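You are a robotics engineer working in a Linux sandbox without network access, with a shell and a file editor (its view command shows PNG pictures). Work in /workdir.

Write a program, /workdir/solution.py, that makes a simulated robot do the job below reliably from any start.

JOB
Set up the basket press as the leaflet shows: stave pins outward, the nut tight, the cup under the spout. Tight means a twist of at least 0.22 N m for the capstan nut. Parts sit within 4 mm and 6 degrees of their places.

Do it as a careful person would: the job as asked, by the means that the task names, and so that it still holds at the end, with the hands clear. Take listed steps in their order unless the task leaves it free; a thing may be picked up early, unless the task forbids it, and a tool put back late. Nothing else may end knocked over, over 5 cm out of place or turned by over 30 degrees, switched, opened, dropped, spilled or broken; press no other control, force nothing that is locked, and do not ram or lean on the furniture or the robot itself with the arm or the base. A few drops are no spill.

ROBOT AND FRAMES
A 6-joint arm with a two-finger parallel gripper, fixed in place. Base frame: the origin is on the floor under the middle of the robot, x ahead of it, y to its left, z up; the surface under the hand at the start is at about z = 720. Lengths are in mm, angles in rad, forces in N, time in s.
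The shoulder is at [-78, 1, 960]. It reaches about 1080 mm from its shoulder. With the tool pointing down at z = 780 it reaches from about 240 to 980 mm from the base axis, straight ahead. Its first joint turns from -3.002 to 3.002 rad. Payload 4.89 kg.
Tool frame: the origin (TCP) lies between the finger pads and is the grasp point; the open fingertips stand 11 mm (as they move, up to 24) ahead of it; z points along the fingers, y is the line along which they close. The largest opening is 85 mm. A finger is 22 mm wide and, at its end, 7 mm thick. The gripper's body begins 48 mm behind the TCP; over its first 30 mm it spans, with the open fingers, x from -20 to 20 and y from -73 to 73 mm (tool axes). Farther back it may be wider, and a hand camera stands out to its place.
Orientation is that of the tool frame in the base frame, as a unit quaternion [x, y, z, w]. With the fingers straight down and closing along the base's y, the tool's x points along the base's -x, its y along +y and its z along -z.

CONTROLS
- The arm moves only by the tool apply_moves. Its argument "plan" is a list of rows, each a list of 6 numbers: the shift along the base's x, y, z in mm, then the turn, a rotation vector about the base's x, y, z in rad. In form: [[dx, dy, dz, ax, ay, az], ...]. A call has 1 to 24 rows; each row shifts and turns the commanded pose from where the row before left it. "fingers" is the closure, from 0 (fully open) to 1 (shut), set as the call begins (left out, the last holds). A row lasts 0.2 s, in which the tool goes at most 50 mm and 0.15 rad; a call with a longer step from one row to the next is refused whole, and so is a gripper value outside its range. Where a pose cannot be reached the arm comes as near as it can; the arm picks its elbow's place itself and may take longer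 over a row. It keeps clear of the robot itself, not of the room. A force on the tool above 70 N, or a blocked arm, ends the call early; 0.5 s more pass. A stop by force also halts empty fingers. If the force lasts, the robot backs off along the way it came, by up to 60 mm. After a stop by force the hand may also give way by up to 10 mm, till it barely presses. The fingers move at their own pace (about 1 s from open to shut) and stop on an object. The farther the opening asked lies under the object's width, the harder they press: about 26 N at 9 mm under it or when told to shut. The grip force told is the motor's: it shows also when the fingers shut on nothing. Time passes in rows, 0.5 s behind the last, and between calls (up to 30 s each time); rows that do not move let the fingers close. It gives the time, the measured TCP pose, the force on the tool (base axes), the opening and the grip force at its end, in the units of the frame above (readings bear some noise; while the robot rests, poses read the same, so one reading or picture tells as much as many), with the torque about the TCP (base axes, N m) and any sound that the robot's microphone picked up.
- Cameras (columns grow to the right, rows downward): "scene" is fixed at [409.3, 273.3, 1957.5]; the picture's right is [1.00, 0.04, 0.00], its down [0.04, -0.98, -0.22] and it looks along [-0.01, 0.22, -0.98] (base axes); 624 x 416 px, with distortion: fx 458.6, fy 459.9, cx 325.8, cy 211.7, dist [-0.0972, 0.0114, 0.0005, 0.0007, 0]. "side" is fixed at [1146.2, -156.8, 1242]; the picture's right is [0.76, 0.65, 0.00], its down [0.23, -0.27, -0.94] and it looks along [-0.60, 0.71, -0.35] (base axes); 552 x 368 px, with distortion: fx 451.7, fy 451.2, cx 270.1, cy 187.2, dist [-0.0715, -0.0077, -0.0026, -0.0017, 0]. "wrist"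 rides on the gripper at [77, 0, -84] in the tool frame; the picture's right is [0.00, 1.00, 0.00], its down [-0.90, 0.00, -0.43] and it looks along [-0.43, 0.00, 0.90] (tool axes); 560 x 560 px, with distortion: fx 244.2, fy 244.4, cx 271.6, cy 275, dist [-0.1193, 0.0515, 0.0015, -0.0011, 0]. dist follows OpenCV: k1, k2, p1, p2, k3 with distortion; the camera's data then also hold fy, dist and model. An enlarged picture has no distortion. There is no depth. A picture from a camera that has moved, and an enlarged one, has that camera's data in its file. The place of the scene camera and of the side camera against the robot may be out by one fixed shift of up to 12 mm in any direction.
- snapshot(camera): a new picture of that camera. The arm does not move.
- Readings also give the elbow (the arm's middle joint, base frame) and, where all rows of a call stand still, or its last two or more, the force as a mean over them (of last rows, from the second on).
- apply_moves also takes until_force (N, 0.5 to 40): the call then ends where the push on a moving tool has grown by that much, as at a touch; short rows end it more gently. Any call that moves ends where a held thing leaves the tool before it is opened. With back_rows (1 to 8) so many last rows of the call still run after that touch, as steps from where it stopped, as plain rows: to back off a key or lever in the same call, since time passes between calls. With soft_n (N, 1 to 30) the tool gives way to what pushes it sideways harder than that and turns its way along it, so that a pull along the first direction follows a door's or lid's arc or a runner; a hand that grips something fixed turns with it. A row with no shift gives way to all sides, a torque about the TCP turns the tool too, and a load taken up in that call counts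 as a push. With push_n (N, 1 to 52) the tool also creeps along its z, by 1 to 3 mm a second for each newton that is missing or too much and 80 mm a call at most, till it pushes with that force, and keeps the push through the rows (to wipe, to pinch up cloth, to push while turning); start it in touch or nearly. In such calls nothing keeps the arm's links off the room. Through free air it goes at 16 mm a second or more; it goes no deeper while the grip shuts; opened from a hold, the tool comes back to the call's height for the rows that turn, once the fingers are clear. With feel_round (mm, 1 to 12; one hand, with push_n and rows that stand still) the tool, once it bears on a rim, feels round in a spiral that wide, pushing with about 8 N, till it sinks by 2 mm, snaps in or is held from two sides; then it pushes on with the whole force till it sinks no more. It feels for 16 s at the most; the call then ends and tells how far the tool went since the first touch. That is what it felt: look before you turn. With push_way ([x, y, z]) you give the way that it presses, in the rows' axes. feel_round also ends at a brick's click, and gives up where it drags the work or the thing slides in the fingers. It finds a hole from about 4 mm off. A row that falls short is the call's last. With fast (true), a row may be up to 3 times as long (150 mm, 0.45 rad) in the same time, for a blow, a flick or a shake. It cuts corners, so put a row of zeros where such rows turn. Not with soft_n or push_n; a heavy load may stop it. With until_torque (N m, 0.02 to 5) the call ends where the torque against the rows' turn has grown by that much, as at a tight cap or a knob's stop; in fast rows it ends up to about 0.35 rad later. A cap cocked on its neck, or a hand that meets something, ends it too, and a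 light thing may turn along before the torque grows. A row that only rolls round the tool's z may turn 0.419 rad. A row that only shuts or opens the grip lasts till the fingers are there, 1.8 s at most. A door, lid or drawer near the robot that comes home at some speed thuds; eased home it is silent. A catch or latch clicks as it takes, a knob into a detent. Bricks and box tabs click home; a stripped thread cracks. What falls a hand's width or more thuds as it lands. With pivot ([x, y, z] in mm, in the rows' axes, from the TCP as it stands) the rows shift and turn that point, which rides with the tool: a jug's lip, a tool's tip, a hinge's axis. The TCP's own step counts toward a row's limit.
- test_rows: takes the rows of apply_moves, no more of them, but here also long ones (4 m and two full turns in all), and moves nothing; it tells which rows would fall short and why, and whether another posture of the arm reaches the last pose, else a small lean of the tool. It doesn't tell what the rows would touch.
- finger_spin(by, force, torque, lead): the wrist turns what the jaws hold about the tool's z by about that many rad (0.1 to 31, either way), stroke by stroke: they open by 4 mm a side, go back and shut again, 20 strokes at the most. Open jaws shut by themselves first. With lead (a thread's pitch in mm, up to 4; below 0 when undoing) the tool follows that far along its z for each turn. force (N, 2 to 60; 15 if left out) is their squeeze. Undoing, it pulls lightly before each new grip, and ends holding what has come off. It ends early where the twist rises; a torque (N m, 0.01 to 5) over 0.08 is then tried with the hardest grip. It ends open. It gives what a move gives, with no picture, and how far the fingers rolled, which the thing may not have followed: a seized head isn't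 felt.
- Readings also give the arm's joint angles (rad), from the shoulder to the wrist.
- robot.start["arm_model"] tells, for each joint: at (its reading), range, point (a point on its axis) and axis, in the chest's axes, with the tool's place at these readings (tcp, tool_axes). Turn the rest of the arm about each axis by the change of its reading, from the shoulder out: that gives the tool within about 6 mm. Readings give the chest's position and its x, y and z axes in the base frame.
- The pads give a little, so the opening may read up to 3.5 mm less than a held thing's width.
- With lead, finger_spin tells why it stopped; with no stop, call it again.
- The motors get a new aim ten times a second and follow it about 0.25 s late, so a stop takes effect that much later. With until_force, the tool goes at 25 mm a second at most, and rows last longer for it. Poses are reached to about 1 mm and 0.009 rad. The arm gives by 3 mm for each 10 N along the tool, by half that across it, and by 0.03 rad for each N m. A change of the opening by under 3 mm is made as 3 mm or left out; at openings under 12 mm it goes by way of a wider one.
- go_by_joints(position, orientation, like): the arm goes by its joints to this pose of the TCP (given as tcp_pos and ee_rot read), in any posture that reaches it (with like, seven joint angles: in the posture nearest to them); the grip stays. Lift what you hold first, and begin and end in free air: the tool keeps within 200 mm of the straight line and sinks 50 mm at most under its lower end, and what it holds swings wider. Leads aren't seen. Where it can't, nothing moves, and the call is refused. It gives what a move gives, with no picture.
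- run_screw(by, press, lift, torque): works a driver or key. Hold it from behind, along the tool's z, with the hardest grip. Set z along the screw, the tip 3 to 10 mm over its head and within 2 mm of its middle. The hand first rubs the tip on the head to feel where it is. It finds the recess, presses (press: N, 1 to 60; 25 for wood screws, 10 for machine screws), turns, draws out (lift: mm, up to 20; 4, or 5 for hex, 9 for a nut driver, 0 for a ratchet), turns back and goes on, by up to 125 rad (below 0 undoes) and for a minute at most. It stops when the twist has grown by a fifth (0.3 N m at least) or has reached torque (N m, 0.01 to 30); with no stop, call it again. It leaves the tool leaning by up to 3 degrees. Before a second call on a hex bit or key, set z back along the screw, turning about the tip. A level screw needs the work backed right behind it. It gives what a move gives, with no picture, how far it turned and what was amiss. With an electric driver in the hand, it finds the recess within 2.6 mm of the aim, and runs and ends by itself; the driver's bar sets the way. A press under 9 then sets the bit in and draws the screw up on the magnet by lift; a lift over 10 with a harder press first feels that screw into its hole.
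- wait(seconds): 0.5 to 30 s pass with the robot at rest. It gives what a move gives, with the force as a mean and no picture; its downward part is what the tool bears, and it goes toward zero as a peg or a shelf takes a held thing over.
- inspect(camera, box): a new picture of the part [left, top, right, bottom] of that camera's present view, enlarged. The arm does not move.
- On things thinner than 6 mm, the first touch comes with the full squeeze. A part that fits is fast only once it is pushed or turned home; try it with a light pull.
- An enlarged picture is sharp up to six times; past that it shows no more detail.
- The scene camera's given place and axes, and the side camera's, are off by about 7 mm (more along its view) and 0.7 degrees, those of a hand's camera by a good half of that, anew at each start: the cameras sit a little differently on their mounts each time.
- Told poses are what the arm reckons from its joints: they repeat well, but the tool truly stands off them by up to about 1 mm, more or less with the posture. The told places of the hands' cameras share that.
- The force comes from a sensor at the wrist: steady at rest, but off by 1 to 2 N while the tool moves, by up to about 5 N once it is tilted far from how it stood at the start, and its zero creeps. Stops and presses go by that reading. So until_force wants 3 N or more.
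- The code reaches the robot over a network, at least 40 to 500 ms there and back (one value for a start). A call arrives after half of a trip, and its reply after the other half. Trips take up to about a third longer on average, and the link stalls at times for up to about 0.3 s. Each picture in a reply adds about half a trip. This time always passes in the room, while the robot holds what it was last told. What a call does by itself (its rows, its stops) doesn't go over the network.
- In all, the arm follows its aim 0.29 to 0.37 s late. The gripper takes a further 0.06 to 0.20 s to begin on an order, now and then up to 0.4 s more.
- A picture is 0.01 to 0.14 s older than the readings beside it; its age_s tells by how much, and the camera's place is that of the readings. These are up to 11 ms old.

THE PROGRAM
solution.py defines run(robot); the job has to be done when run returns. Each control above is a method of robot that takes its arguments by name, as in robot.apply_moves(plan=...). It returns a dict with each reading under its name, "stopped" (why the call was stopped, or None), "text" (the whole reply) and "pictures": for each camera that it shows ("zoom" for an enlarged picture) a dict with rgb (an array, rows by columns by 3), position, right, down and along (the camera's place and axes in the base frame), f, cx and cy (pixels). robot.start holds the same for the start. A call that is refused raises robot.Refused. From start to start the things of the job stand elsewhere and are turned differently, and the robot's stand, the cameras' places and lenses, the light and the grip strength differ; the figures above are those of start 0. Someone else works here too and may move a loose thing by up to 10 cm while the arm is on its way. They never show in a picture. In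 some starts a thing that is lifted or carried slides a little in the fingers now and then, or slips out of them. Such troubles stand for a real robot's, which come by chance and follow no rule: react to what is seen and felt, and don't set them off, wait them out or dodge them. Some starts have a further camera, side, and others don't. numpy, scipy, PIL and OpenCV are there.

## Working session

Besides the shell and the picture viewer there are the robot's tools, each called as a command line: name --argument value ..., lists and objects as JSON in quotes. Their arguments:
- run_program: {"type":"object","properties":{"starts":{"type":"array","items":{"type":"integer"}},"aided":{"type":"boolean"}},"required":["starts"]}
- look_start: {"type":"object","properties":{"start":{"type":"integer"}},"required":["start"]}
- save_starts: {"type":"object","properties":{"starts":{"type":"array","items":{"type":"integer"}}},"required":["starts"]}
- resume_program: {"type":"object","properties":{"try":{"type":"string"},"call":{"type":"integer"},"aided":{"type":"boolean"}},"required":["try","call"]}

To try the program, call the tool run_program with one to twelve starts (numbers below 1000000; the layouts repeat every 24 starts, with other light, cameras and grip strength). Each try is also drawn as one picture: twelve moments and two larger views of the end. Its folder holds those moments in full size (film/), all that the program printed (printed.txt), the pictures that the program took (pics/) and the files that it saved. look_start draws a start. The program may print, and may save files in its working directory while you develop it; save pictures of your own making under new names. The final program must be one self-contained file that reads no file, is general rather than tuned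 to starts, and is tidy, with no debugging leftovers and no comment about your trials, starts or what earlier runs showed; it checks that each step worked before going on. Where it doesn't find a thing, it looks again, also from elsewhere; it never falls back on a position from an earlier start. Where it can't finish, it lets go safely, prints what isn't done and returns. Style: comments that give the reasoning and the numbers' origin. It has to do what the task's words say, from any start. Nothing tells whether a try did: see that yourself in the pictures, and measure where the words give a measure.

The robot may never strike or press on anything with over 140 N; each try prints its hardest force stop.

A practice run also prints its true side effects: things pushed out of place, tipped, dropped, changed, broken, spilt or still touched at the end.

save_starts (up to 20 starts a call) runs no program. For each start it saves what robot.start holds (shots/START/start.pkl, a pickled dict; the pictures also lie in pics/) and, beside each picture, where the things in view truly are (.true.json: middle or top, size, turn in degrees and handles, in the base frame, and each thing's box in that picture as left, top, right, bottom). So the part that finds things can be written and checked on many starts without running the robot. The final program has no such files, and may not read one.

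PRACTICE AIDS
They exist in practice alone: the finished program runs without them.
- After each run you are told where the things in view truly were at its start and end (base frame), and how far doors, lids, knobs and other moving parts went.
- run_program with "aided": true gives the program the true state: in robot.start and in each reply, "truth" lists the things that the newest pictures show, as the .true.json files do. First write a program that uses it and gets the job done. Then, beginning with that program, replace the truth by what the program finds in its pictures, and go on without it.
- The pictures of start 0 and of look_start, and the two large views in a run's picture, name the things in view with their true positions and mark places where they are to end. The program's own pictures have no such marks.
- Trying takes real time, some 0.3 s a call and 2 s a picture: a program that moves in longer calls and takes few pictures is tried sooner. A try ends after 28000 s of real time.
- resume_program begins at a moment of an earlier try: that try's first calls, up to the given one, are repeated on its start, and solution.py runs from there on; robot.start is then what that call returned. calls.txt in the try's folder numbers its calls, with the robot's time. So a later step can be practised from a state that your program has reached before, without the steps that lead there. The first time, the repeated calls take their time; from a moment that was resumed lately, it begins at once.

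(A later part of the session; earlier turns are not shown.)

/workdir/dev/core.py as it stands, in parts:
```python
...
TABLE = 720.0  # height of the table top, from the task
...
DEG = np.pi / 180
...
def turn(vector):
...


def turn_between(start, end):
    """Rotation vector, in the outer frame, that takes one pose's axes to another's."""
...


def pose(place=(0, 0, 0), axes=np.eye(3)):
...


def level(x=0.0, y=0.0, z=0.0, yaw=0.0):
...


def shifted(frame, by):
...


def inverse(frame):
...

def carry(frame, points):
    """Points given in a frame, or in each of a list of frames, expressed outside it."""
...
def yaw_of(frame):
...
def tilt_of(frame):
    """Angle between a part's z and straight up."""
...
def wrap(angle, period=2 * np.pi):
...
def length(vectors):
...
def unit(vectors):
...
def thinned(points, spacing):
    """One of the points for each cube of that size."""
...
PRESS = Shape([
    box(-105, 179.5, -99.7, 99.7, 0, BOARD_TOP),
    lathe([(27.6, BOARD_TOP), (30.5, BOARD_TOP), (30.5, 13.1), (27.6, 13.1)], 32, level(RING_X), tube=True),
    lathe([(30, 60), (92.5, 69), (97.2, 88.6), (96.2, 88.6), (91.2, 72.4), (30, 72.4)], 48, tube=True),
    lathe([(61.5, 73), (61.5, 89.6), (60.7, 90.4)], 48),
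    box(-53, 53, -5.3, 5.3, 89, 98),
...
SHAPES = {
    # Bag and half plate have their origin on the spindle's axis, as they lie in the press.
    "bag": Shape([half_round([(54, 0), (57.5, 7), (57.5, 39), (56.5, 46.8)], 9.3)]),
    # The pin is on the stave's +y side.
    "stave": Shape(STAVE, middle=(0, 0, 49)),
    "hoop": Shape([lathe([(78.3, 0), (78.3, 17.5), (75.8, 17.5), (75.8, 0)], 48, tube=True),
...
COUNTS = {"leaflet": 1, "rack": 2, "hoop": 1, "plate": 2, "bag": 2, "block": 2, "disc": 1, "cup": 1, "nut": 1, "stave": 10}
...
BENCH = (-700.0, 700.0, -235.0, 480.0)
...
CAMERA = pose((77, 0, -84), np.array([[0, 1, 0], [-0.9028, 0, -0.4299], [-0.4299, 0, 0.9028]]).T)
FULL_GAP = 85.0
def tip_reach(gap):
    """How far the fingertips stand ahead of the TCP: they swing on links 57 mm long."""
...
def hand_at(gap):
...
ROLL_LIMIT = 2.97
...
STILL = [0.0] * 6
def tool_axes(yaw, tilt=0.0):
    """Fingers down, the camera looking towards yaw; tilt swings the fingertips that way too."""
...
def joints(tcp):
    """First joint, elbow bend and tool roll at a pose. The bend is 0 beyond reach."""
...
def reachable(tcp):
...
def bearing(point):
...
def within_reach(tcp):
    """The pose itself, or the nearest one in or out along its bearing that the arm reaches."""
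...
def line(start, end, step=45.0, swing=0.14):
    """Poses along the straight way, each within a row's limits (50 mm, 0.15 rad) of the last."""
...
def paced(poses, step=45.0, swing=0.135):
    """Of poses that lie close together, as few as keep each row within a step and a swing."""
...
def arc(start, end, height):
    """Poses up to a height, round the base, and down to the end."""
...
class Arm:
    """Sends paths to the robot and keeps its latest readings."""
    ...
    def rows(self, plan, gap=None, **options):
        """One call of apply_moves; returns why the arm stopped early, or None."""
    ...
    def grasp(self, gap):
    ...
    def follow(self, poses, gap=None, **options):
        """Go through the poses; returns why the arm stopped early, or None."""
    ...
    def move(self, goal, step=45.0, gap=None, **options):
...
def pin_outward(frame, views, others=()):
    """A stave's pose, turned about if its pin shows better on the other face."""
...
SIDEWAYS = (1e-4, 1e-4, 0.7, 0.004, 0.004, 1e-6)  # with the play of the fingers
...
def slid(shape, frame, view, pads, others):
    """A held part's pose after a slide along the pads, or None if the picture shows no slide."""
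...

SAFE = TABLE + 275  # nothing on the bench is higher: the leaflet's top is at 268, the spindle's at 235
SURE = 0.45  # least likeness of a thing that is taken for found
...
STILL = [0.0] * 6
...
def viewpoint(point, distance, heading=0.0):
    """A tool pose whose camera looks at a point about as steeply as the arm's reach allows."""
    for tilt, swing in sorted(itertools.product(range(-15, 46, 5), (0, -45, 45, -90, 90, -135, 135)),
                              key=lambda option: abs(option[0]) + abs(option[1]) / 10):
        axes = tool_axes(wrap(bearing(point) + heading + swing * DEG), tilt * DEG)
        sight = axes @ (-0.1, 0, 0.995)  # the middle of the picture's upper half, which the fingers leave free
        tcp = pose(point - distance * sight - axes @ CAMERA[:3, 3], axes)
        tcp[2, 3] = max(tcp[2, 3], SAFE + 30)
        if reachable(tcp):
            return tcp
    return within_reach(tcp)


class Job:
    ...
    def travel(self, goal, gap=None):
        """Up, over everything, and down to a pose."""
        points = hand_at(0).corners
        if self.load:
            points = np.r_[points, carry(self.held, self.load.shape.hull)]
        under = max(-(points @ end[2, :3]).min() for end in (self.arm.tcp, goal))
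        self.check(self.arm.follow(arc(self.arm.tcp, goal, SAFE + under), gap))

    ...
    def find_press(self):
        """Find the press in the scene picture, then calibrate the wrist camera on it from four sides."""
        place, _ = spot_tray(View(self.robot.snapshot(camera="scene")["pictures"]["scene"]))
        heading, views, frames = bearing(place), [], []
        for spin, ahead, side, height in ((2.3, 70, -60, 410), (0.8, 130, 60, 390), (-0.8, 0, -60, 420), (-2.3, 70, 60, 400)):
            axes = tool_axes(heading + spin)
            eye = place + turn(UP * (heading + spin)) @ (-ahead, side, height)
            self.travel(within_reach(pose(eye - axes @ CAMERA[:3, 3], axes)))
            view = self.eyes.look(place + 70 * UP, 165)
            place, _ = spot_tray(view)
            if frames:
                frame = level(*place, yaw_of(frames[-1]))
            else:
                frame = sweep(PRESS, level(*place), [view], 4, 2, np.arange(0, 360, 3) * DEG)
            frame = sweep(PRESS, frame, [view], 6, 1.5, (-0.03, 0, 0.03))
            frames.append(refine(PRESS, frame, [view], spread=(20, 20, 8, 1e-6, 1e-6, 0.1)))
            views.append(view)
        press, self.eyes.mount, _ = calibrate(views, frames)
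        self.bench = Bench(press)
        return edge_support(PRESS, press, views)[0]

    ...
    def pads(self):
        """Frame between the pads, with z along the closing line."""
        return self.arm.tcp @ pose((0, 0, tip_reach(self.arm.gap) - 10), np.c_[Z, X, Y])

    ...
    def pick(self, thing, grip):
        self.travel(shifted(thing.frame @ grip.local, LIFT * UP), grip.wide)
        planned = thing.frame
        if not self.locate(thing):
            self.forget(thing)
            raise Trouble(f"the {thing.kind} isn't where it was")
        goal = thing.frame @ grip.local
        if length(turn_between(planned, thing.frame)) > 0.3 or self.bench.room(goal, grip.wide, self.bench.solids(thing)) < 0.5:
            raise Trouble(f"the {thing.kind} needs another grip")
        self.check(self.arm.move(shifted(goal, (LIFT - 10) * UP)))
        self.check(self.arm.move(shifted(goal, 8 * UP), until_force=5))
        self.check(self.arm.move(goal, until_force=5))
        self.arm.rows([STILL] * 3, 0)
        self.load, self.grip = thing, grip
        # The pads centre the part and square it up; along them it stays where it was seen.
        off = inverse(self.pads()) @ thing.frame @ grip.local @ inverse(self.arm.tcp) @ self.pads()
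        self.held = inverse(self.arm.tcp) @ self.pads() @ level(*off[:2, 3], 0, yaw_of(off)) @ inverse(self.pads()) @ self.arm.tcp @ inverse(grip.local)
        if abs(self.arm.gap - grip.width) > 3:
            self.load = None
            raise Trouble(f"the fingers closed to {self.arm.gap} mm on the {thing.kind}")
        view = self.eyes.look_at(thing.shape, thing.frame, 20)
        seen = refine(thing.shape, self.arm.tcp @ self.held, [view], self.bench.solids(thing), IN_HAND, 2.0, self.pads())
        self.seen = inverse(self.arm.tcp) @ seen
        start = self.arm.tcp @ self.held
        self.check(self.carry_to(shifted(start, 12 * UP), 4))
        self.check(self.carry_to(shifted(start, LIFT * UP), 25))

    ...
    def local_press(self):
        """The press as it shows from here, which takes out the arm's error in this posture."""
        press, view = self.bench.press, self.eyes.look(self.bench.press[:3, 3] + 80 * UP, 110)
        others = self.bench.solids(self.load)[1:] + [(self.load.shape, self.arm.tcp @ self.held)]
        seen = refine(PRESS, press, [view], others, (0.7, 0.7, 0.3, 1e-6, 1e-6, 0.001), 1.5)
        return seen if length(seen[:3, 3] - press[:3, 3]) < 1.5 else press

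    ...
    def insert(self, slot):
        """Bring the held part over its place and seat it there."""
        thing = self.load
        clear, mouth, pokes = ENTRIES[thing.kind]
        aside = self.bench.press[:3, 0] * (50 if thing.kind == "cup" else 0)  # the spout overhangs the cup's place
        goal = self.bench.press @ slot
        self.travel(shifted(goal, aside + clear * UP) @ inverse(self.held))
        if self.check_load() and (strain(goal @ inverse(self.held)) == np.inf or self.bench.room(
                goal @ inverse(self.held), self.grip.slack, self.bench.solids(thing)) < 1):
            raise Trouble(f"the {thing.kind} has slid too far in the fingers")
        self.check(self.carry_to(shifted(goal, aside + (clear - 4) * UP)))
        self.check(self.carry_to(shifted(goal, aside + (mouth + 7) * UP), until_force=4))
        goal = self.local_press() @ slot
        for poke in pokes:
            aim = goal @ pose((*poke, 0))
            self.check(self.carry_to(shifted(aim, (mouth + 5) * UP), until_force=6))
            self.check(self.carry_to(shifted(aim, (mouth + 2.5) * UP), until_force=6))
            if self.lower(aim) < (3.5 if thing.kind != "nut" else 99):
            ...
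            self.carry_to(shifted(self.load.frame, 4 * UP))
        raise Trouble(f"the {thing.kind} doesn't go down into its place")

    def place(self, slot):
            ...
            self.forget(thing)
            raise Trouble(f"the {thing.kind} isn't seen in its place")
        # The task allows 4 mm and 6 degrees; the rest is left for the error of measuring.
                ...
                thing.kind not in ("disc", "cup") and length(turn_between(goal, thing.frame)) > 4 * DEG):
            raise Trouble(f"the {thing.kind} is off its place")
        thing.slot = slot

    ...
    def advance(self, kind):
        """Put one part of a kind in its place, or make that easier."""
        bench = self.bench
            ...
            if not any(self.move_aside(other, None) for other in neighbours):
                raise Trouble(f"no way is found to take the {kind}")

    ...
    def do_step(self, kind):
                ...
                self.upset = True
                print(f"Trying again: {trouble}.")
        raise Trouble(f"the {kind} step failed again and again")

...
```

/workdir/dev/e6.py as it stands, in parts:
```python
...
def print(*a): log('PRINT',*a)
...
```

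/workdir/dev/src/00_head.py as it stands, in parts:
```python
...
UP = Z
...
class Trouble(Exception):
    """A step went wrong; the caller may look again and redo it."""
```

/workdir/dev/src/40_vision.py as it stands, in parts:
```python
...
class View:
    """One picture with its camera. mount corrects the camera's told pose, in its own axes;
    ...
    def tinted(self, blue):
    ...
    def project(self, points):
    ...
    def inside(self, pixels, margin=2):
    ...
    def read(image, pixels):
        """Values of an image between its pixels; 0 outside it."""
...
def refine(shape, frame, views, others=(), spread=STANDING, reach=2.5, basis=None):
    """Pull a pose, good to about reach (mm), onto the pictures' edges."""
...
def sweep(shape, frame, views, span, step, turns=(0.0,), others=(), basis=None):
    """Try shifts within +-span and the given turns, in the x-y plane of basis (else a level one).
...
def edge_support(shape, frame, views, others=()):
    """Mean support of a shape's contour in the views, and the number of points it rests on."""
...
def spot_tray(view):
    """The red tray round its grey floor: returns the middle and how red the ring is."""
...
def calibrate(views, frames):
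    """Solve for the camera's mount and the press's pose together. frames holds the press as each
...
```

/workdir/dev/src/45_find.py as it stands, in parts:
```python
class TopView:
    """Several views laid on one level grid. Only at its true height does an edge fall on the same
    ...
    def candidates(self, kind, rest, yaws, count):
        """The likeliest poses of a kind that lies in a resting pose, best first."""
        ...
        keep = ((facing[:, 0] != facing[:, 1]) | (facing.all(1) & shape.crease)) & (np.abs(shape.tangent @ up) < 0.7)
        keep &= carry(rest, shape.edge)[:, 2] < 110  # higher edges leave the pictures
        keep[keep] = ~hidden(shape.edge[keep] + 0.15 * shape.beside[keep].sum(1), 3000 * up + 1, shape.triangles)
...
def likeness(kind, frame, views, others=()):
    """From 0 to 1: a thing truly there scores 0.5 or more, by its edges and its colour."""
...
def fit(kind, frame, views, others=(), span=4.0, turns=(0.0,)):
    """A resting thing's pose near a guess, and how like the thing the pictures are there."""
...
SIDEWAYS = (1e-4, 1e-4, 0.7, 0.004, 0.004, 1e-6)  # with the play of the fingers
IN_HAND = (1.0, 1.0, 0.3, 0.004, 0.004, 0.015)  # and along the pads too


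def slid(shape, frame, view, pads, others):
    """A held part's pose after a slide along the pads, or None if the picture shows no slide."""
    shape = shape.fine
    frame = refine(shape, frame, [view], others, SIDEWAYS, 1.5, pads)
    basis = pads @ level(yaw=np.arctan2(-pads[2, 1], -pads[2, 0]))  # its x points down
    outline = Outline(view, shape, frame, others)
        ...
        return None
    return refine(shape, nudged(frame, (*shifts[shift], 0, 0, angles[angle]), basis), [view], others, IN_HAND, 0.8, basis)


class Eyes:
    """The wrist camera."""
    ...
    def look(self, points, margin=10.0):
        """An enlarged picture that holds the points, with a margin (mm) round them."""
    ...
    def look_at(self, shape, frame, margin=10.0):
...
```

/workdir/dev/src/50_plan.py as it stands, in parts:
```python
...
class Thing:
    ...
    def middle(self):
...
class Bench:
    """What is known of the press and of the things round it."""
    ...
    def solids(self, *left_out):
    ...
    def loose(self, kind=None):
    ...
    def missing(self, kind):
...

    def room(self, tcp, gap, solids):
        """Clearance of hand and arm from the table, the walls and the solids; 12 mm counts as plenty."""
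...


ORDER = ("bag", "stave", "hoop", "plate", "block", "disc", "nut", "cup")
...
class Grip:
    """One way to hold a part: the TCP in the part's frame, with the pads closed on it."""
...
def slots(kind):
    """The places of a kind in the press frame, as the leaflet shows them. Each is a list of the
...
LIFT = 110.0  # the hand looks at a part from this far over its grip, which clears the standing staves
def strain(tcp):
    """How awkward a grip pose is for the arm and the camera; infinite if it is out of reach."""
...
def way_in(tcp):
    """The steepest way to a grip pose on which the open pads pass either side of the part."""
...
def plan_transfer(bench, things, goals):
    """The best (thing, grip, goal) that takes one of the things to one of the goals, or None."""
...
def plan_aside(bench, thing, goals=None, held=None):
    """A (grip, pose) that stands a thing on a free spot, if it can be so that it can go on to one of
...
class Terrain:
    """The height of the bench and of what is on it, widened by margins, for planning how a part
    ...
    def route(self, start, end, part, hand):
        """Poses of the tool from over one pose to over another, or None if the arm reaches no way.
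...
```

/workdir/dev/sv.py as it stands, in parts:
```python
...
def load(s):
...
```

```bash
cd /workdir/dev; cat > t13.py <<'EOF'
from sv import *
D=pickle.load(open('/tmp/held.pkl','rb'))
def d(A,B): return np.r_[(inverse(A)@B)[:3,3],Rotation.from_matrix((inverse(A)@B)[:3,:3]).as_rotvec()/DEG]
sh=SHAPES['stave']
for s in map(int,sys.argv[1:]):
    print('start',s)
    for h in D[s][1]:
        v=h[0]['view'];t=v.tcp;pads=t@pose((0,0,tip_reach(10)-10),np.c_[Z,X,Y])
        if abs(pads[2,3]-805)>2: continue
        f=level(*pads[:2,3],TABLE,np.arctan2(t[1,1],t[0,1])-np.pi/2);f=pin_outward(f,[v]);held=inverse(t)@f
        seen=inverse(t)@refine(sh.fine,f,[v],(),(0.7,0.7,0.3,0.004,0.004,1e-6),1.5,pads)
        txt='%2d seen %s'%(round(held[1,1]),d(held,seen)[[0,2]])
        for it in h[:4]:
            v=it['view'];t=v.tcp;pads=t@pose((0,0,tip_reach(10)-10),np.c_[Z,X,Y])
            g=inverse(t)@refine(sh.fine,t@seen,[v],(),SIDEWAYS,1.5,pads)
            txt+=' | %s yb%5.2f yt%5.2f %s'%(it['e'][0],g[1,3],carry(g,(0,0,85))[1],'' if slid(sh,t@seen,v,pads,()) is None else 'S')
        print(txt)
EOF
python3 t13.py 0 2 5
```

```text
start 0
-1 seen [-1.44  0.67] | g yb 0.15 yt-0.27  | l yb 0.15 yt-0.32  | p yb 0.08 yt-0.38 
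 1 seen [0.88 0.09] | g yb-0.09 yt-0.28  | l yb-0.05 yt-0.20  | p yb-0.17 yt-0.19  | l yb 0.04 yt-0.18 
 1 seen [0.15 0.75] | g yb-0.54 yt-0.26  | l yb-0.65 yt-0.11  | p yb-0.54 yt-0.20 
 1 seen [-0.96  0.21] | g yb 0.18 yt-0.27  | l yb 0.07 yt-0.18  | p yb-0.16 yt-0.23 
 1 seen [-0.22  0.32] | g yb-0.16 yt-0.34  | l yb-0.47 yt-0.24  | p yb-0.52 yt-0.31 
 1 seen [-0.04  0.82] | g yb 0.01 yt-0.41  | l yb-0.22 yt-0.33  | p yb-0.20 yt-0.37  | l yb-0.40 yt-0.31 
 1 seen [0.38 0.19] | g yb 0.33 yt-0.30  | l yb-0.02 yt-0.16  | p yb-0.23 yt-0.29 
 1 seen [-0.73  0.77] | g yb 0.42 yt-0.30  | l yb 0.11 yt-0.21  | p yb-0.14 yt-0.31 
 1 seen [0.38 0.67] | g yb-0.79 yt-0.20  | l yb-0.63 yt-0.20  | p yb-0.68 yt-0.18 
 1 seen [-0.21  0.3 ] | g yb-0.26 yt-0.25  | l yb-0.46 yt-0.21  | p yb-0.34 yt-0.34 
 1 seen [0.17 0.87] | g yb 0.33 yt-0.35  | l yb-0.05 yt-0.14  | l yb-0.07 yt-0.17  | l yb 0.17 yt-0.24 
-1 seen [-1.06  0.33] | g yb-0.16 yt-0.27  | l yb-0.14 yt-0.25  | p yb-0.18 yt-0.32 
-1 seen [0.39 0.43] | g yb 0.13 yt-0.32  | l yb 0.03 yt-0.30  | p yb-0.12 yt-0.29 
start 2
 1 seen [-0.68  0.69] | g yb-0.61 yt 0.23  | l yb-0.39 yt 0.10  | p yb-0.21 yt 0.12  | l yb 0.10 yt 0.13 
-1 seen [-0.59  0.84] | g yb-0.25 yt 0.14  | l yb 0.12 yt 0.16  | p yb 0.10 yt 0.09 
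 1 seen [-0.07  0.39] | g yb 0.55 yt 0.15  | l yb 0.27 yt 0.11  | p yb 0.24 yt 0.11 
 1 seen [-0.55  0.95] | g yb-0.23 yt 0.10  | l yb-0.63 yt 0.37 S | p yb-0.60 yt 0.23 S
 1 seen [0.33 0.84] | g yb 0.61 yt-0.00  | l yb 0.14 yt 0.10 S | p yb 0.11 yt 0.06 S
 1 seen [0.29 0.46] | g yb 0.64 yt 0.15  | l yb 0.30 yt 0.22  | l yb 0.32 yt 0.20  | l yb 0.31 yt 0.15 
 1 seen [-0.13  0.33] | g yb 0.79 yt 0.08  | l yb 0.34 yt 0.21  | l yb 0.33 yt 0.20  | l yb 0.34 yt 0.14 
 1 seen [0.87 0.46] | g yb 0.33 yt 0.12  | l yb 0.02 yt 0.21  | p yb-0.06 yt 0.19 
-1 seen [-0.49  0.64] | g yb 0.56 yt 0.13  | l yb 0.35 yt 0.14 S | p yb-0.40 yt 0.34 S
 1 seen [0.09 0.85] | g yb-0.42 yt 0.15  | l yb-0.37 yt 0.20  | p yb-0.66 yt 0.15 
 1 seen [0.61 0.14] | g yb-0.20 yt 0.35  | l yb-0.19 yt 0.20  | l yb-0.17 yt 0.19 
start 5
 1 seen [-0.41  0.09] | g yb-0.24 yt 0.38  | l yb 0.04 yt 0.31 S | p yb-0.02 yt 0.31 S | l yb 0.19 yt 0.31 S
 1 seen [0.69 0.6 ] | g yb-0.22 yt 0.35  | l yb-0.05 yt 0.31 S | p yb-0.02 yt 0.27 S | l yb-0.15 yt 0.26 S
 1 seen [0.62 0.32] | g yb-0.19 yt 0.45  | l yb-0.03 yt 0.38  | p yb 0.22 yt 0.38 
-1 seen [-0.06  0.88] | g yb 0.04 yt 0.56  | l yb 0.10 yt 0.51  | p yb 0.22 yt 0.50  | l yb 0.14 yt 0.49 
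 1 seen [1.02 0.59] | g yb 0.22 yt 0.42  | l yb 0.21 yt 0.34  | p yb 0.46 yt 0.37 
 1 seen [0.42 0.24] | g yb-0.33 yt 0.33  | l yb-0.01 yt 0.29 S | p yb-0.24 yt 0.25 S
 1 seen [0.93 0.58] | g yb 0.56 yt 0.38  | l yb 0.24 yt 0.39  | p yb 0.32 yt 0.33 
-1 seen [0.25 0.04] | g yb-0.31 yt 0.43  | l yb 0.14 yt 0.52 S | l yb 0.16 yt 0.53 S | l yb 0.22 yt 0.47 S
-1 seen [-0.22  0.35] | g yb-0.43 yt 0.50  | l yb 0.13 yt 0.51 S | l yb 0.14 yt 0.54 S | l yb 0.09 yt 0.49 S
-1 seen [0.09 0.32] | g yb 0.67 yt 0.34  | l yb 0.57 yt 0.39  | p yb 0.46 yt 0.40 
-1 seen [0.33 0.65] | g yb 0.04 yt 0.43  | l yb 0.28 yt 0.49  | p yb-0.03 yt 0.41  | l yb 0.53 yt 0.45 S
 1 seen [-0.05  0.56] | g yb-0.37 yt 0.29  | l yb-0.06 yt 0.30  | p yb-0.27 yt 0.18  | l yb-0.27 yt 0.22 
 1 seen [1.08 0.45] | g yb 1.07 yt 0.34  | l yb 0.52 yt 0.36  | p yb 0.08 yt 0.17  | l yb 0.04 yt 0.22 
-1 seen [-0.1   0.48] | g yb-0.29 yt 0.49  | l yb 0.17 yt 0.45  | p yb-0.09 yt 0.38 
-1 seen [-1.07  0.32] | g yb 0.59 yt 0.36  | l yb 0.57 yt 0.41  | l yb 0.58 yt 0.39  | l yb 0.44 yt 0.44 
 1 seen [ 0.51 -0.03] | g yb 0.90 yt 0.28  | l yb 0.43 yt 0.36  | p yb 0.09 yt 0.28 
```

```bash
cd /workdir/dev; python3 - <<'EOF'
s=open('src/45_find.py').read()
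s=s.replace('''IN_HAND = (1.0, 1.0, 0.3, 0.004, 0.004, 0.015)  # and along the pads too
''','''TAKEN = (0.7, 0.7, 0.3, 0.004, 0.004, 1e-6)  # as they close on it
SLID = (1.0, 1.0, 0.3, 0.004, 0.004, 0.015)  # from where a slide was found to end
''').replace("others, IN_HAND, 0.8","others, SLID, 0.8")
s=s.replace('''    shape = shape.fine
    frame = refine(shape, frame, [view], others, SIDEWAYS, 1.5, pads)
''','')
open('src/45_find.py','w').write(s)
EOF
cat > src/60_job.py <<'EOF'
# ----------------------------------------------------------------------------------- the job

SAFE = TABLE + 275  # nothing on the bench is higher: the leaflet's top is at 268, the spindle's at 235
SURE = 0.45  # least likeness of a thing that is taken for found
PITCH = 1.75  # the spindle is an M12
TIGHT = 0.36  # N m: the task's 0.22, with room for the thread's drag and the sensor's drift

# For each kind: the gate by which it enters, as a distance outward from its seat and a height over
# it; the height of the opening that it has to find; the height under which it has found it; and
# the shifts (along its own x and y) that are tried in turn if it lands on the rim.
RING = [(0, 0)] + [(r * np.cos(a), r * np.sin(a)) for r in (1.6, 3.2) for a in np.arange(0, 360, 60) * DEG]
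POCKET = [(0, 0), (1.5, 0), (-1.5, 0), (0, 0.9), (0, -0.9), (3, 0), (-3, 0),  # a pocket takes 1.2 and 0.9 mm either way
          (1.6, 0.9), (-1.6, 0.9), (1.6, -0.9), (-1.6, -0.9), (4.6, 0), (-4.6, 0)]
ENTRIES = {
    "bag": (14, 26, 8, 3.5, [(0, 0), (0, 2)]),
    "stave": (46, 26, 18.5, 10, POCKET),
    "hoop": (0, 50, 26, 3.5, RING),
    "plate": (12, 50, 4, 3.5, RING[:7]),
    "block": (12, 42, 4, 3.5, RING[:1]),
    "disc": (0, 58, 37, 3.5, RING),
    "nut": (0, 38, 17, 12, RING),  # it sinks 8 mm on to the spindle before its thread meets the spindle's
    "cup": (60, 8, 1, 3.5, RING[:1]),
}


def viewpoint(point, distance, heading=0.0):
    """A tool pose whose camera looks at a point about as steeply as the arm's reach allows."""
    for tilt, swing in sorted(itertools.product(range(-15, 46, 5), (0, -45, 45, -90, 90, -135, 135)),
                              key=lambda option: abs(option[0]) + abs(option[1]) / 10):
        axes = tool_axes(wrap(bearing(point) + heading + swing * DEG), tilt * DEG)
        sight = axes @ (-0.1, 0, 0.995)  # the middle of the picture's upper half, which the fingers leave free
        tcp = pose(point - distance * sight - axes @ CAMERA[:3, 3], axes)
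        tcp[2, 3] = max(tcp[2, 3], SAFE + 30)
        if reachable(tcp):
            return tcp
    return within_reach(tcp)


def side_view(point, azimuth, bench):
    """A tool pose whose camera looks at a point from one side, 30 degrees off the vertical if the arm can."""
    for slant, spin in itertools.product(np.array([30, 20, 10, 0]) * DEG, np.array([0, 60, -60, 120, -120]) * DEG):
        yaw = azimuth + np.pi + spin
        eye = point + 330 * (turn(UP * azimuth) @ (np.sin(slant), 0, np.cos(slant)))
        for tilt in np.array([10, 25, 40]) * DEG:
            axes = tool_axes(yaw, tilt)
            tcp = pose(eye - axes @ CAMERA[:3, 3], axes)
            tcp[2, 3] = max(tcp[2, 3], SAFE + 30)
            seen = carry(inverse(tcp @ CAMERA), point)
            if reachable(tcp) and abs(seen[0]) < 0.5 * seen[2] and -0.7 * seen[2] < seen[1] < -0.2 * seen[2] and bench.room(tcp, FULL_GAP, []) > 5:
                return tcp
    return viewpoint(point, 400)


class Job:
    def __init__(self, robot):
        self.robot, self.arm = robot, Arm(robot)
        self.eyes = Eyes(self.arm)
        self.bench = None
        self.load, self.grip = None, None  # the thing in the hand
        self.held, self.seen = None, None  # its pose in the tool frame: as reckoned, and as the camera shows it
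        self.doubts = []  # places where things may no longer be as they were seen

    # ---- moving

    def check(self, stopped):
        """Take in how a move ended."""
        if self.load:
            self.load.frame = self.arm.tcp @ self.held
            if abs(self.arm.gap - self.grip.width) > 4 or "left the tool" in (stopped or ""):
                thing, self.load = self.load, None
                self.forget(thing)
                raise Trouble(f"the {thing.kind} has left the fingers")
        if stopped:
            self.doubts.append(self.arm.tcp[:3, 3])
            raise Trouble("the hand met something on its way")

    def travel(self, goal, gap=None):
        """Up, over everything, and down to a pose."""
        points = hand_at(0).corners
        if self.load:
            points = np.r_[points, carry(self.held, self.load.shape.hull)]
        under = max(-(points @ end[2, :3]).min() for end in (self.arm.tcp, goal))
        self.check(self.arm.follow(arc(self.arm.tcp, goal, SAFE + under), gap))

    def retreat(self):
        """Take the open hand off a part, and up."""
        self.check(self.arm.move(shifted(self.arm.tcp, 30 * way_in(self.arm.tcp)), 6))
        self.check(self.arm.move(within_reach(shifted(self.arm.tcp, 70 * UP)), 30))

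    # ---- finding things

    def find_press(self):
        """Find the press in the scene picture, then calibrate the wrist camera on it from four sides."""
        place, _ = spot_tray(View(self.robot.snapshot(camera="scene")["pictures"]["scene"]))
        heading, views, frames = bearing(place), [], []
        for spin, ahead, side, height in ((2.3, 70, -60, 410), (0.8, 130, 60, 390), (-0.8, 0, -60, 420), (-2.3, 70, 60, 400)):
            axes = tool_axes(heading + spin)
            eye = place + turn(UP * (heading + spin)) @ (-ahead, side, height)
            self.travel(within_reach(pose(eye - axes @ CAMERA[:3, 3], axes)))
            view = self.eyes.look(place + 70 * UP, 165)
            place, _ = spot_tray(view)
            if frames:
                frame = level(*place, yaw_of(frames[-1]))
            else:
                frame = sweep(PRESS, level(*place), [view], 4, 2, np.arange(0, 360, 3) * DEG)
            frame = sweep(PRESS, frame, [view], 6, 1.5, (-0.03, 0, 0.03))
            frames.append(refine(PRESS, frame, [view], spread=(20, 20, 8, 1e-6, 1e-6, 0.1)))
            views.append(view)
        press, self.eyes.mount, _ = calibrate(views, frames)
        self.bench = Bench(press)
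        return edge_support(PRESS, press, views)[0]

    def survey_bench(self):
        press, columns, views = self.bench.press, np.arange(-540, 540, 175), []
        for point in carry(press, [(x, y, 0) for y, way in ((-150, 1), (30, -1), (210, 1)) for x in columns[::way]]):
            self.travel(viewpoint(point, 440))
            views.append(self.eyes.look(point, 250))
        if not any(self.eyes.blue):
            # The table's blue is the bluest half of what the bench shows.
            grid = carry(press, [(x, y, 0) for x in np.arange(*BENCH[:2], 15) for y in np.arange(BENCH[2], 200, 15)])
            hues = np.concatenate([View.read(v.hue, v.project(grid)[v.inside(v.project(grid))]) for v in views])
            self.eyes.blue = np.median(hues[hues[:, 0] < np.percentile(hues[:, 0], 60)], 0)
            views = [v.tinted(self.eyes.blue) for v in views]
        return TopView(views, press, (BENCH[0] + 20, BENCH[1] - 20, BENCH[2] - 10, BENCH[3] - 60))

    def views_round(self, point, reach):
        """Pictures of a place from six sides and from above."""
        views = []
        for azimuth in bearing(point) + np.pi + np.arange(-150, 151, 60) * DEG:
            self.travel(side_view(point, azimuth, self.bench), FULL_GAP)
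            views.append(self.eyes.look(point, reach))
        self.travel(viewpoint(point, 380))
        return views + [self.eyes.look(point, reach)]

    def find_parts(self):
        top = self.survey_bench()
        for kind in COUNTS:
            self.detect(top, kind)

    def detect(self, top, kind):
        """Add the missing things of a kind that the views show standing on the table."""
        shape = SHAPES[kind]
        rest = pose(-shape.middle * (1, 1, 0))
        yaws = {"rack": [0], "leaflet": np.arange(-14, 15), "disc": [0], "cup": [0]}.get(kind)
        step = np.clip(250 / shape.radius, 3, 10)
        yaws = np.arange(0, 360 if kind in ("bag", "plate", "stave") else 180, step) if yaws is None else yaws
        found = []
        for _, frame in top.candidates(kind, rest, np.array(yaws) * DEG, COUNTS[kind] + 3):
            if self.bench.vacant(carry(frame, shape.middle)):
                found.append(fit(kind, frame, top.views, self.bench.solids(), 3.0, np.array([-0.5, 0, 0.5]) * step * DEG))
        for frame, score in sorted(found, key=lambda f: -f[1]):
            thing = Thing(kind, frame)
            if self.bench.missing(kind) and score > (SURE if kind in ORDER else 0.3) and self.bench.vacant(thing.middle):
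                self.bench.things.append(thing)

    def locate(self, thing):
        """Measure a level thing from where the hand is; False if it isn't there."""
        view = self.eyes.look_at(thing.shape, thing.frame, 20)
        frame, score = fit(thing.kind, thing.frame, [view], self.bench.solids(thing), 4.0, np.array([-4, 0, 4]) * DEG)
        if score > SURE:
            thing.frame = frame
        return score > SURE

    def forget(self, thing):
        self.bench.things.remove(thing)
        self.doubts.append(thing.middle)

    def review(self, point):
        raise GiveUp("no review yet")

    def search(self):
        raise GiveUp("no search yet")

    # ---- handling

    def pads(self):
        """Frame between the pads, with z along the closing line."""
        return self.arm.tcp @ pose((0, 0, tip_reach(self.arm.gap) - 10), np.c_[Z, X, Y])

    def carry_to(self, frame, step=45.0, **options):
        """Move the held part straight to a pose."""
        self.check(self.arm.move(frame @ inverse(self.held), step, **options))

    def carry_over(self, frame):
        """Carry the held part across the bench, to over a pose."""
        part = carry(self.held, np.r_[self.load.shape.hull, thinned(self.load.shape.cloud, 8.0)])
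        goal = frame @ inverse(self.held)
        way = Terrain(self.bench, self.load).route(self.arm.tcp, goal, part, hand_at(round(self.arm.gap)).skin)
        if way is None:
            self.travel(shifted(goal, LIFT * UP))
        else:
            self.check(self.arm.follow(line(self.arm.tcp, way[0], 20) + way[:1] + paced(way, 25)))

    def pick(self, thing, grip):
        goal = thing.frame @ grip.local
        self.travel(shifted(goal, 50 * way_in(goal) + (LIFT - 50) * UP), grip.wide)
        if tilt_of(thing.frame) < 1 * DEG:
            planned = thing.frame
            if not self.locate(thing):
                self.forget(thing)
                raise Trouble(f"the {thing.kind} isn't where it was")
            goal = thing.frame @ grip.local
            if length(turn_between(planned, thing.frame)) > 0.3 or self.bench.room(goal, grip.wide, self.bench.solids(thing)) < 0.5:
                raise Trouble(f"the {thing.kind} needs another grip")
        self.check(self.arm.move(shifted(goal, 50 * way_in(goal) + (LIFT - 60) * UP)))
        self.check(self.arm.follow(line(self.arm.tcp, shifted(goal, 50 * way_in(goal))) + [shifted(goal, 8 * way_in(goal))], until_force=5))
        self.check(self.arm.move(goal, until_force=5))
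        self.arm.grasp(0)
        if abs(self.arm.gap - grip.width) > 3:
            missed = self.arm.gap
            self.arm.grasp(max(grip.wide, missed + 8))
            self.forget(thing)
            self.retreat()
            raise Trouble(f"the fingers closed to {missed} mm on the {thing.kind}")
        # The pads centre the part and square it up; along them it stays where it was seen.
        pads, meant = self.pads(), self.arm.tcp @ inverse(grip.local)
        off = inverse(pads) @ thing.frame @ inverse(meant) @ pads
        start = pads @ level(*off[:2, 3], 0, yaw_of(off)) @ inverse(pads) @ meant
        view = self.eyes.look_at(thing.shape, start, 20)
        seen = refine(thing.shape.fine, start, [view], self.bench.solids(thing), TAKEN, 1.5, pads)
        self.load, self.grip = thing, grip
        self.held, self.seen = inverse(self.arm.tcp) @ start, inverse(self.arm.tcp) @ seen
        self.carry_to(shifted(start, 8 * UP), 4)

    def check_load(self):
        """See how the part sits in the fingers now. One picture tells a slide far better than a
        pose, so it is held against the one taken as the fingers closed."""
        shape, tcp, pads = self.load.shape.fine, self.arm.tcp, self.pads()
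        view, others = self.eyes.look_at(shape, tcp @ self.seen, 20), self.bench.solids(self.load)
        before = refine(shape, tcp @ self.seen, [view], others, SIDEWAYS, 1.5, pads)
        now = slid(shape, before, view, pads, others)
        if now is not None:
            self.held = inverse(tcp) @ now @ inverse(before) @ tcp @ self.held
        now = before if now is None else now
        # Across the pads the picture is the better guide.
        off = inverse(pads) @ tcp @ self.held @ inverse(now) @ pads
        self.held = inverse(tcp) @ pads @ level(*off[:2, 3], 0, yaw_of(off)) @ inverse(pads) @ now
        self.seen = inverse(tcp) @ now

    def local_press(self):
        """The press as it shows from here, which takes out the arm's error in this posture."""
        press, view = self.bench.press, self.eyes.look(self.bench.press[:3, 3] + 80 * UP, 110)
        others = self.bench.solids(self.load)[1:] + [(self.load.shape, self.arm.tcp @ self.held)]
        seen = refine(PRESS, press, [view], others, (0.7, 0.7, 0.3, 1e-6, 1e-6, 0.001), 1.5)
        return seen if length(seen[:3, 3] - press[:3, 3]) < 1.5 else press

    def lower(self, goal, depth=5.0):
        """Lower the part until it bears on something, at most to a depth under the goal;
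        returns how far above the goal it is then."""
        stopped = self.arm.move(shifted(goal, -depth * UP) @ inverse(self.held), 2.0, until_force=4)
        self.check(stopped if "left the tool" in (stopped or "") else None)
        return self.load.middle[2] - carry(goal, self.load.shape.middle)[2]

    def let_go(self, gap):
        self.arm.grasp(gap)
        self.load = None
        self.retreat()

    def set_down(self, goal):
        """Set the held part on the table."""
        thing = self.load
        self.carry_over(shifted(goal, 20 * UP))
        self.check_load()
        self.carry_to(shifted(goal, 18 * UP), until_force=4)
        self.lower(goal, 8)
        upright = tilt_of(goal) < 1 * DEG
        self.let_go(self.grip.slack if upright else self.grip.wide)
        thing.frame = goal if upright else level(*thing.middle[:2], TABLE, yaw_of(goal)) @ pose(-thing.shape.middle * (1, 1, 0))
        if not self.locate(thing):
            self.forget(thing)

    def insert(self, slot):
        """Bring the held part to its place and seat it there."""
        thing, goal = self.load, self.bench.press @ slot
        outward, height, mouth, home, pokes = ENTRIES[thing.kind]
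        if length(thing.middle - carry(goal, thing.shape.middle)) > 20:
            away = unit((carry(goal, thing.shape.middle) - self.bench.press[:3, 3]) * (1, 1, 0))
            gate = shifted(goal, outward * away + height * UP)
            self.carry_over(gate)
            self.check_load()
            tcp = goal @ inverse(self.held)
            if strain(tcp) == np.inf or self.bench.room(tcp, self.grip.slack, self.bench.solids(thing)) < 0.5:
                raise Trouble(f"the {thing.kind} has slid too far in the fingers")
            self.carry_to(gate, until_force=4)
            if outward:
                self.carry_to(shifted(goal, height * UP), until_force=4)
        self.carry_to(shifted(goal, (mouth + 7) * UP), until_force=4)
        self.check_load()
        goal, rim = self.local_press() @ slot, mouth
        for poke in pokes:
            aim = goal @ pose((*poke, 0))
            self.carry_to(shifted(aim, (rim + 5) * UP), until_force=6)
            rest = self.lower(aim, -rim - 2.5)
            rest = self.lower(aim) if rest < rim + 3.5 else rest
            if rest < home:
                return
            rim = max(mouth, rest)
            self.carry_to(shifted(thing.frame, 4 * UP))
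        raise Trouble(f"the {thing.kind} doesn't go down into its place")

    def place(self, slot):
        thing = self.load
        self.insert(slot)
        self.let_go(self.grip.slack + (8 if thing.kind == "cup" else 0))  # the cup widens towards its rim
        goal = self.bench.press @ slot
        if thing.kind == "nut":
            self.screw(thing, goal)
        else:
            thing.frame = goal
            if not self.locate(thing):
                self.forget(thing)
                raise Trouble(f"the {thing.kind} isn't seen in its place")
            # The task allows 4 mm and 6 degrees; the rest is left for the error of measuring.
            if length(thing.middle - carry(goal, thing.shape.middle)) > 2.8 or (
                    thing.kind not in ("disc", "cup") and length(turn_between(goal, thing.frame)) > 4 * DEG):
                raise Trouble(f"the {thing.kind} is off its place")
        thing.slot = slot

    def screw(self, nut, seat):
        """Run the nut down and tighten it. The fingers take its hub between its arms, so each
        new grip begins with a look."""
        arm, width = self.arm, 32
        for _ in range(20):  # 9 mm of thread take 11 strokes of half a turn
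            view, others = self.eyes.look_at(nut.shape, nut.frame, 25), self.bench.solids(nut)
            frame = sweep(nut.shape, level(*seat[:2, 3], nut.frame[2, 3]), [view], 0, 1, np.arange(0, 180, 3) * DEG, others)
            nut.frame = refine(nut.shape, frame, [view], others, (0.5, 0.5, 5, 1e-6, 1e-6, 0.3))
            if likeness("nut", nut.frame, [view], others) < 0.3:
                self.forget(nut)
                raise Trouble("the nut isn't seen on the spindle")
            height = nut.frame[2, 3] - seat[2, 3]
            tcps = pose(shifted(seat, (height + 11 + tip_reach(width)) * UP)[:3, 3], tool_axes(yaw_of(nut.frame) + np.array([0, np.pi])))
            tcp = tcps[np.argmin(np.where(reachable(tcps), joints(tcps)[2], np.inf))]
            self.check(arm.follow(arc(arm.tcp, shifted(tcp, 30 * UP), 0), width + 14))
            self.check(arm.move(shifted(tcp, 5 * UP), until_force=5))
            self.check(arm.move(tcp, until_force=5))
            arm.grasp(0)
            tight = self.stroke(nut, 0.2 if height > 2.5 else 0.06)
            arm.grasp(width + 14)
            self.check(arm.move(shifted(arm.tcp, 40 * UP), 10))
            if tight:
                if nut.frame[2, 3] - seat[2, 3] > 4:
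                    raise GiveUp("the nut binds before it reaches the disc")
                return
        raise GiveUp("the nut doesn't get tight")

    def stroke(self, nut, pace):
        """Turn the held nut clockwise as far as the wrist goes, by pace in each row; True once it is tight."""
        arm, zero = self.arm, self.arm.torque[2]
        while ROLL_LIMIT - 0.1 - joints(arm.tcp)[2] > 0.02:
            twist, roll = arm.torque[2] - zero, joints(arm.tcp)[2]
            if twist > TIGHT:
                return True
            # A stop takes effect 0.3 s late, so the last of the twist is added in small steps.
            count, step = (22, pace) if twist < 0.12 else (2, 0.01)
            step = min(step, (ROLL_LIMIT - 0.1 - roll) / count)
            arm.rows([[0, 0, -PITCH * step / (2 * np.pi), 0, 0, -step]] * count + [STILL] * 2, until_torque=0.12)
            nut.frame = shifted(nut.frame, -PITCH * (joints(arm.tcp)[2] - roll) / (2 * np.pi) * UP)
        return arm.torque[2] - zero > TIGHT

    # ---- the steps

    def open_slots(self, kind):
        taken = [t.slot for t in self.bench.things if t.kind == kind and t.slot is not None]
        return [slot for alike in slots(kind) if not any(np.allclose(a, b) for a in alike for b in taken) for slot in alike]

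    def move_aside(self, thing, goals=None):
        plan = plan_aside(self.bench, thing, goals)
        if plan:
            self.pick(thing, plan[0])
            self.set_down(plan[1])
        return bool(plan)

    def advance(self, kind):
        """Put one part of a kind in its place, or make that easier."""
        bench = self.bench
        things, goals = bench.loose(kind), [bench.press @ slot for slot in self.open_slots(kind)]
        if not things:
            return self.search()
        for thing in things:
            if tilt_of(thing.frame) > 25 * DEG and self.move_aside(thing, goals):
                return
        astray = [t for t in things if not t.standing]
        plan = (astray and plan_transfer(bench, astray, goals)) or plan_transfer(bench, things, goals)
        if plan:
            self.pick(*plan[:2])
            self.place(inverse(bench.press) @ plan[2])
        elif not any(self.move_aside(thing, goals) for thing in things):
            # It can't be taken at all: clear away its nearest neighbour.
            apart = lambda other: min(length(other.middle - thing.middle) for thing in things)
            neighbours = sorted((t for t in bench.loose() if t.kind != kind and apart(t) < 180), key=apart)
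            if not any(self.move_aside(other) for other in neighbours):
                raise Trouble(f"no way is found to take the {kind}")

    def recover(self):
        """Get the hand empty and clear, and look at whatever may have been upset."""
        if self.load:
            self.carry_to(shifted(self.load.frame, 6 * UP), 3)
            self.check_load()
            held = Grip(self.load.shape, inverse(self.held), self.grip.width, 0, False, 8)
            plan = plan_aside(self.bench, self.load, held=held)
            if not plan:
                raise GiveUp(f"no place is found to set the {self.load.kind} down")
            self.set_down(plan[1])
        while self.doubts:
            point = self.doubts.pop()
            self.doubts = [p for p in self.doubts if length((p - point)[:2]) > 80]
            self.review(point)

    def work(self):
        troubles = 0
        while True:
            try:
                self.recover()
                kind = next((kind for kind in ORDER if self.open_slots(kind)), None)
                if kind is None:
                    return
                self.advance(kind)
            except Trouble as trouble:
                print(f"Trying again: {trouble}.")
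                troubles += 1
                if troubles > 40:
                    raise GiveUp("too many steps have failed") from trouble
EOF
python3 - <<'EOF'
s=open('/workdir/dev/src/00_head.py').read()
s=s.replace('''    """A step went wrong; the caller may look again and redo it."""
''','''    """A step went wrong; it can be redone after another look."""


class GiveUp(Exception):
    """The job can't be finished."""
''')
open('/workdir/dev/src/00_head.py','w').write(s)
s=open('/workdir/dev/src/50_plan.py').read()
s=s.replace('''    def room(self''','''    def vacant(self, point):
        return all(length(point - t.middle) > 20 for t in self.things)

    def room(self''',1)
open('/workdir/dev/src/50_plan.py','w').write(s)
EOF
cat t8.py
```

```text
from sv import *
import time
GT=pickle.load(open('gt.pkl','rb'))
for s in map(int,sys.argv[1:]):
    P,V=load(s)
    B=Bench(P);B.things=[Thing(k,T) for k,T in GT[s]]+[Thing('rack',P@level(-280,y)) for y in (-20.3,84.7)]
    out=[];t00=time.time()
    for kind in ORDER:
        free=list(slots(kind))
        while free:
            t0=time.time();goals=[P@T for sl in free for T in sl]
            r=plan_transfer(B,B.loose(kind),goals)
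            if r is None:
                for t in B.loose(kind):
                    r=plan_aside(B,t,goals)
                    if r: out.append('%s aside(r%d tilt%d w%d %.0fs)'%(kind,length(t.middle[:2]-SHOULDER[:2]),lean_of(t.frame@r[0].local)/DEG,r[0].width,time.time()-t0));t.frame=r[1];break
                if r: continue
                t=B.loose(kind)[0];g=goals[0];out.append('%s STUCK r=%d %s %.0fs'%(kind,length(t.middle[:2]-SHOULDER[:2]),carry(inverse(P),t.middle).round(),time.time()-t0))
            else: t,gr,g=r
            t.frame=g;t.slot=1;free=[sl for sl in free if not any(np.allclose(P@T,g) for T in sl)]
    print(s,out,'%.0fs'%(time.time()-t00),flush=True)
```

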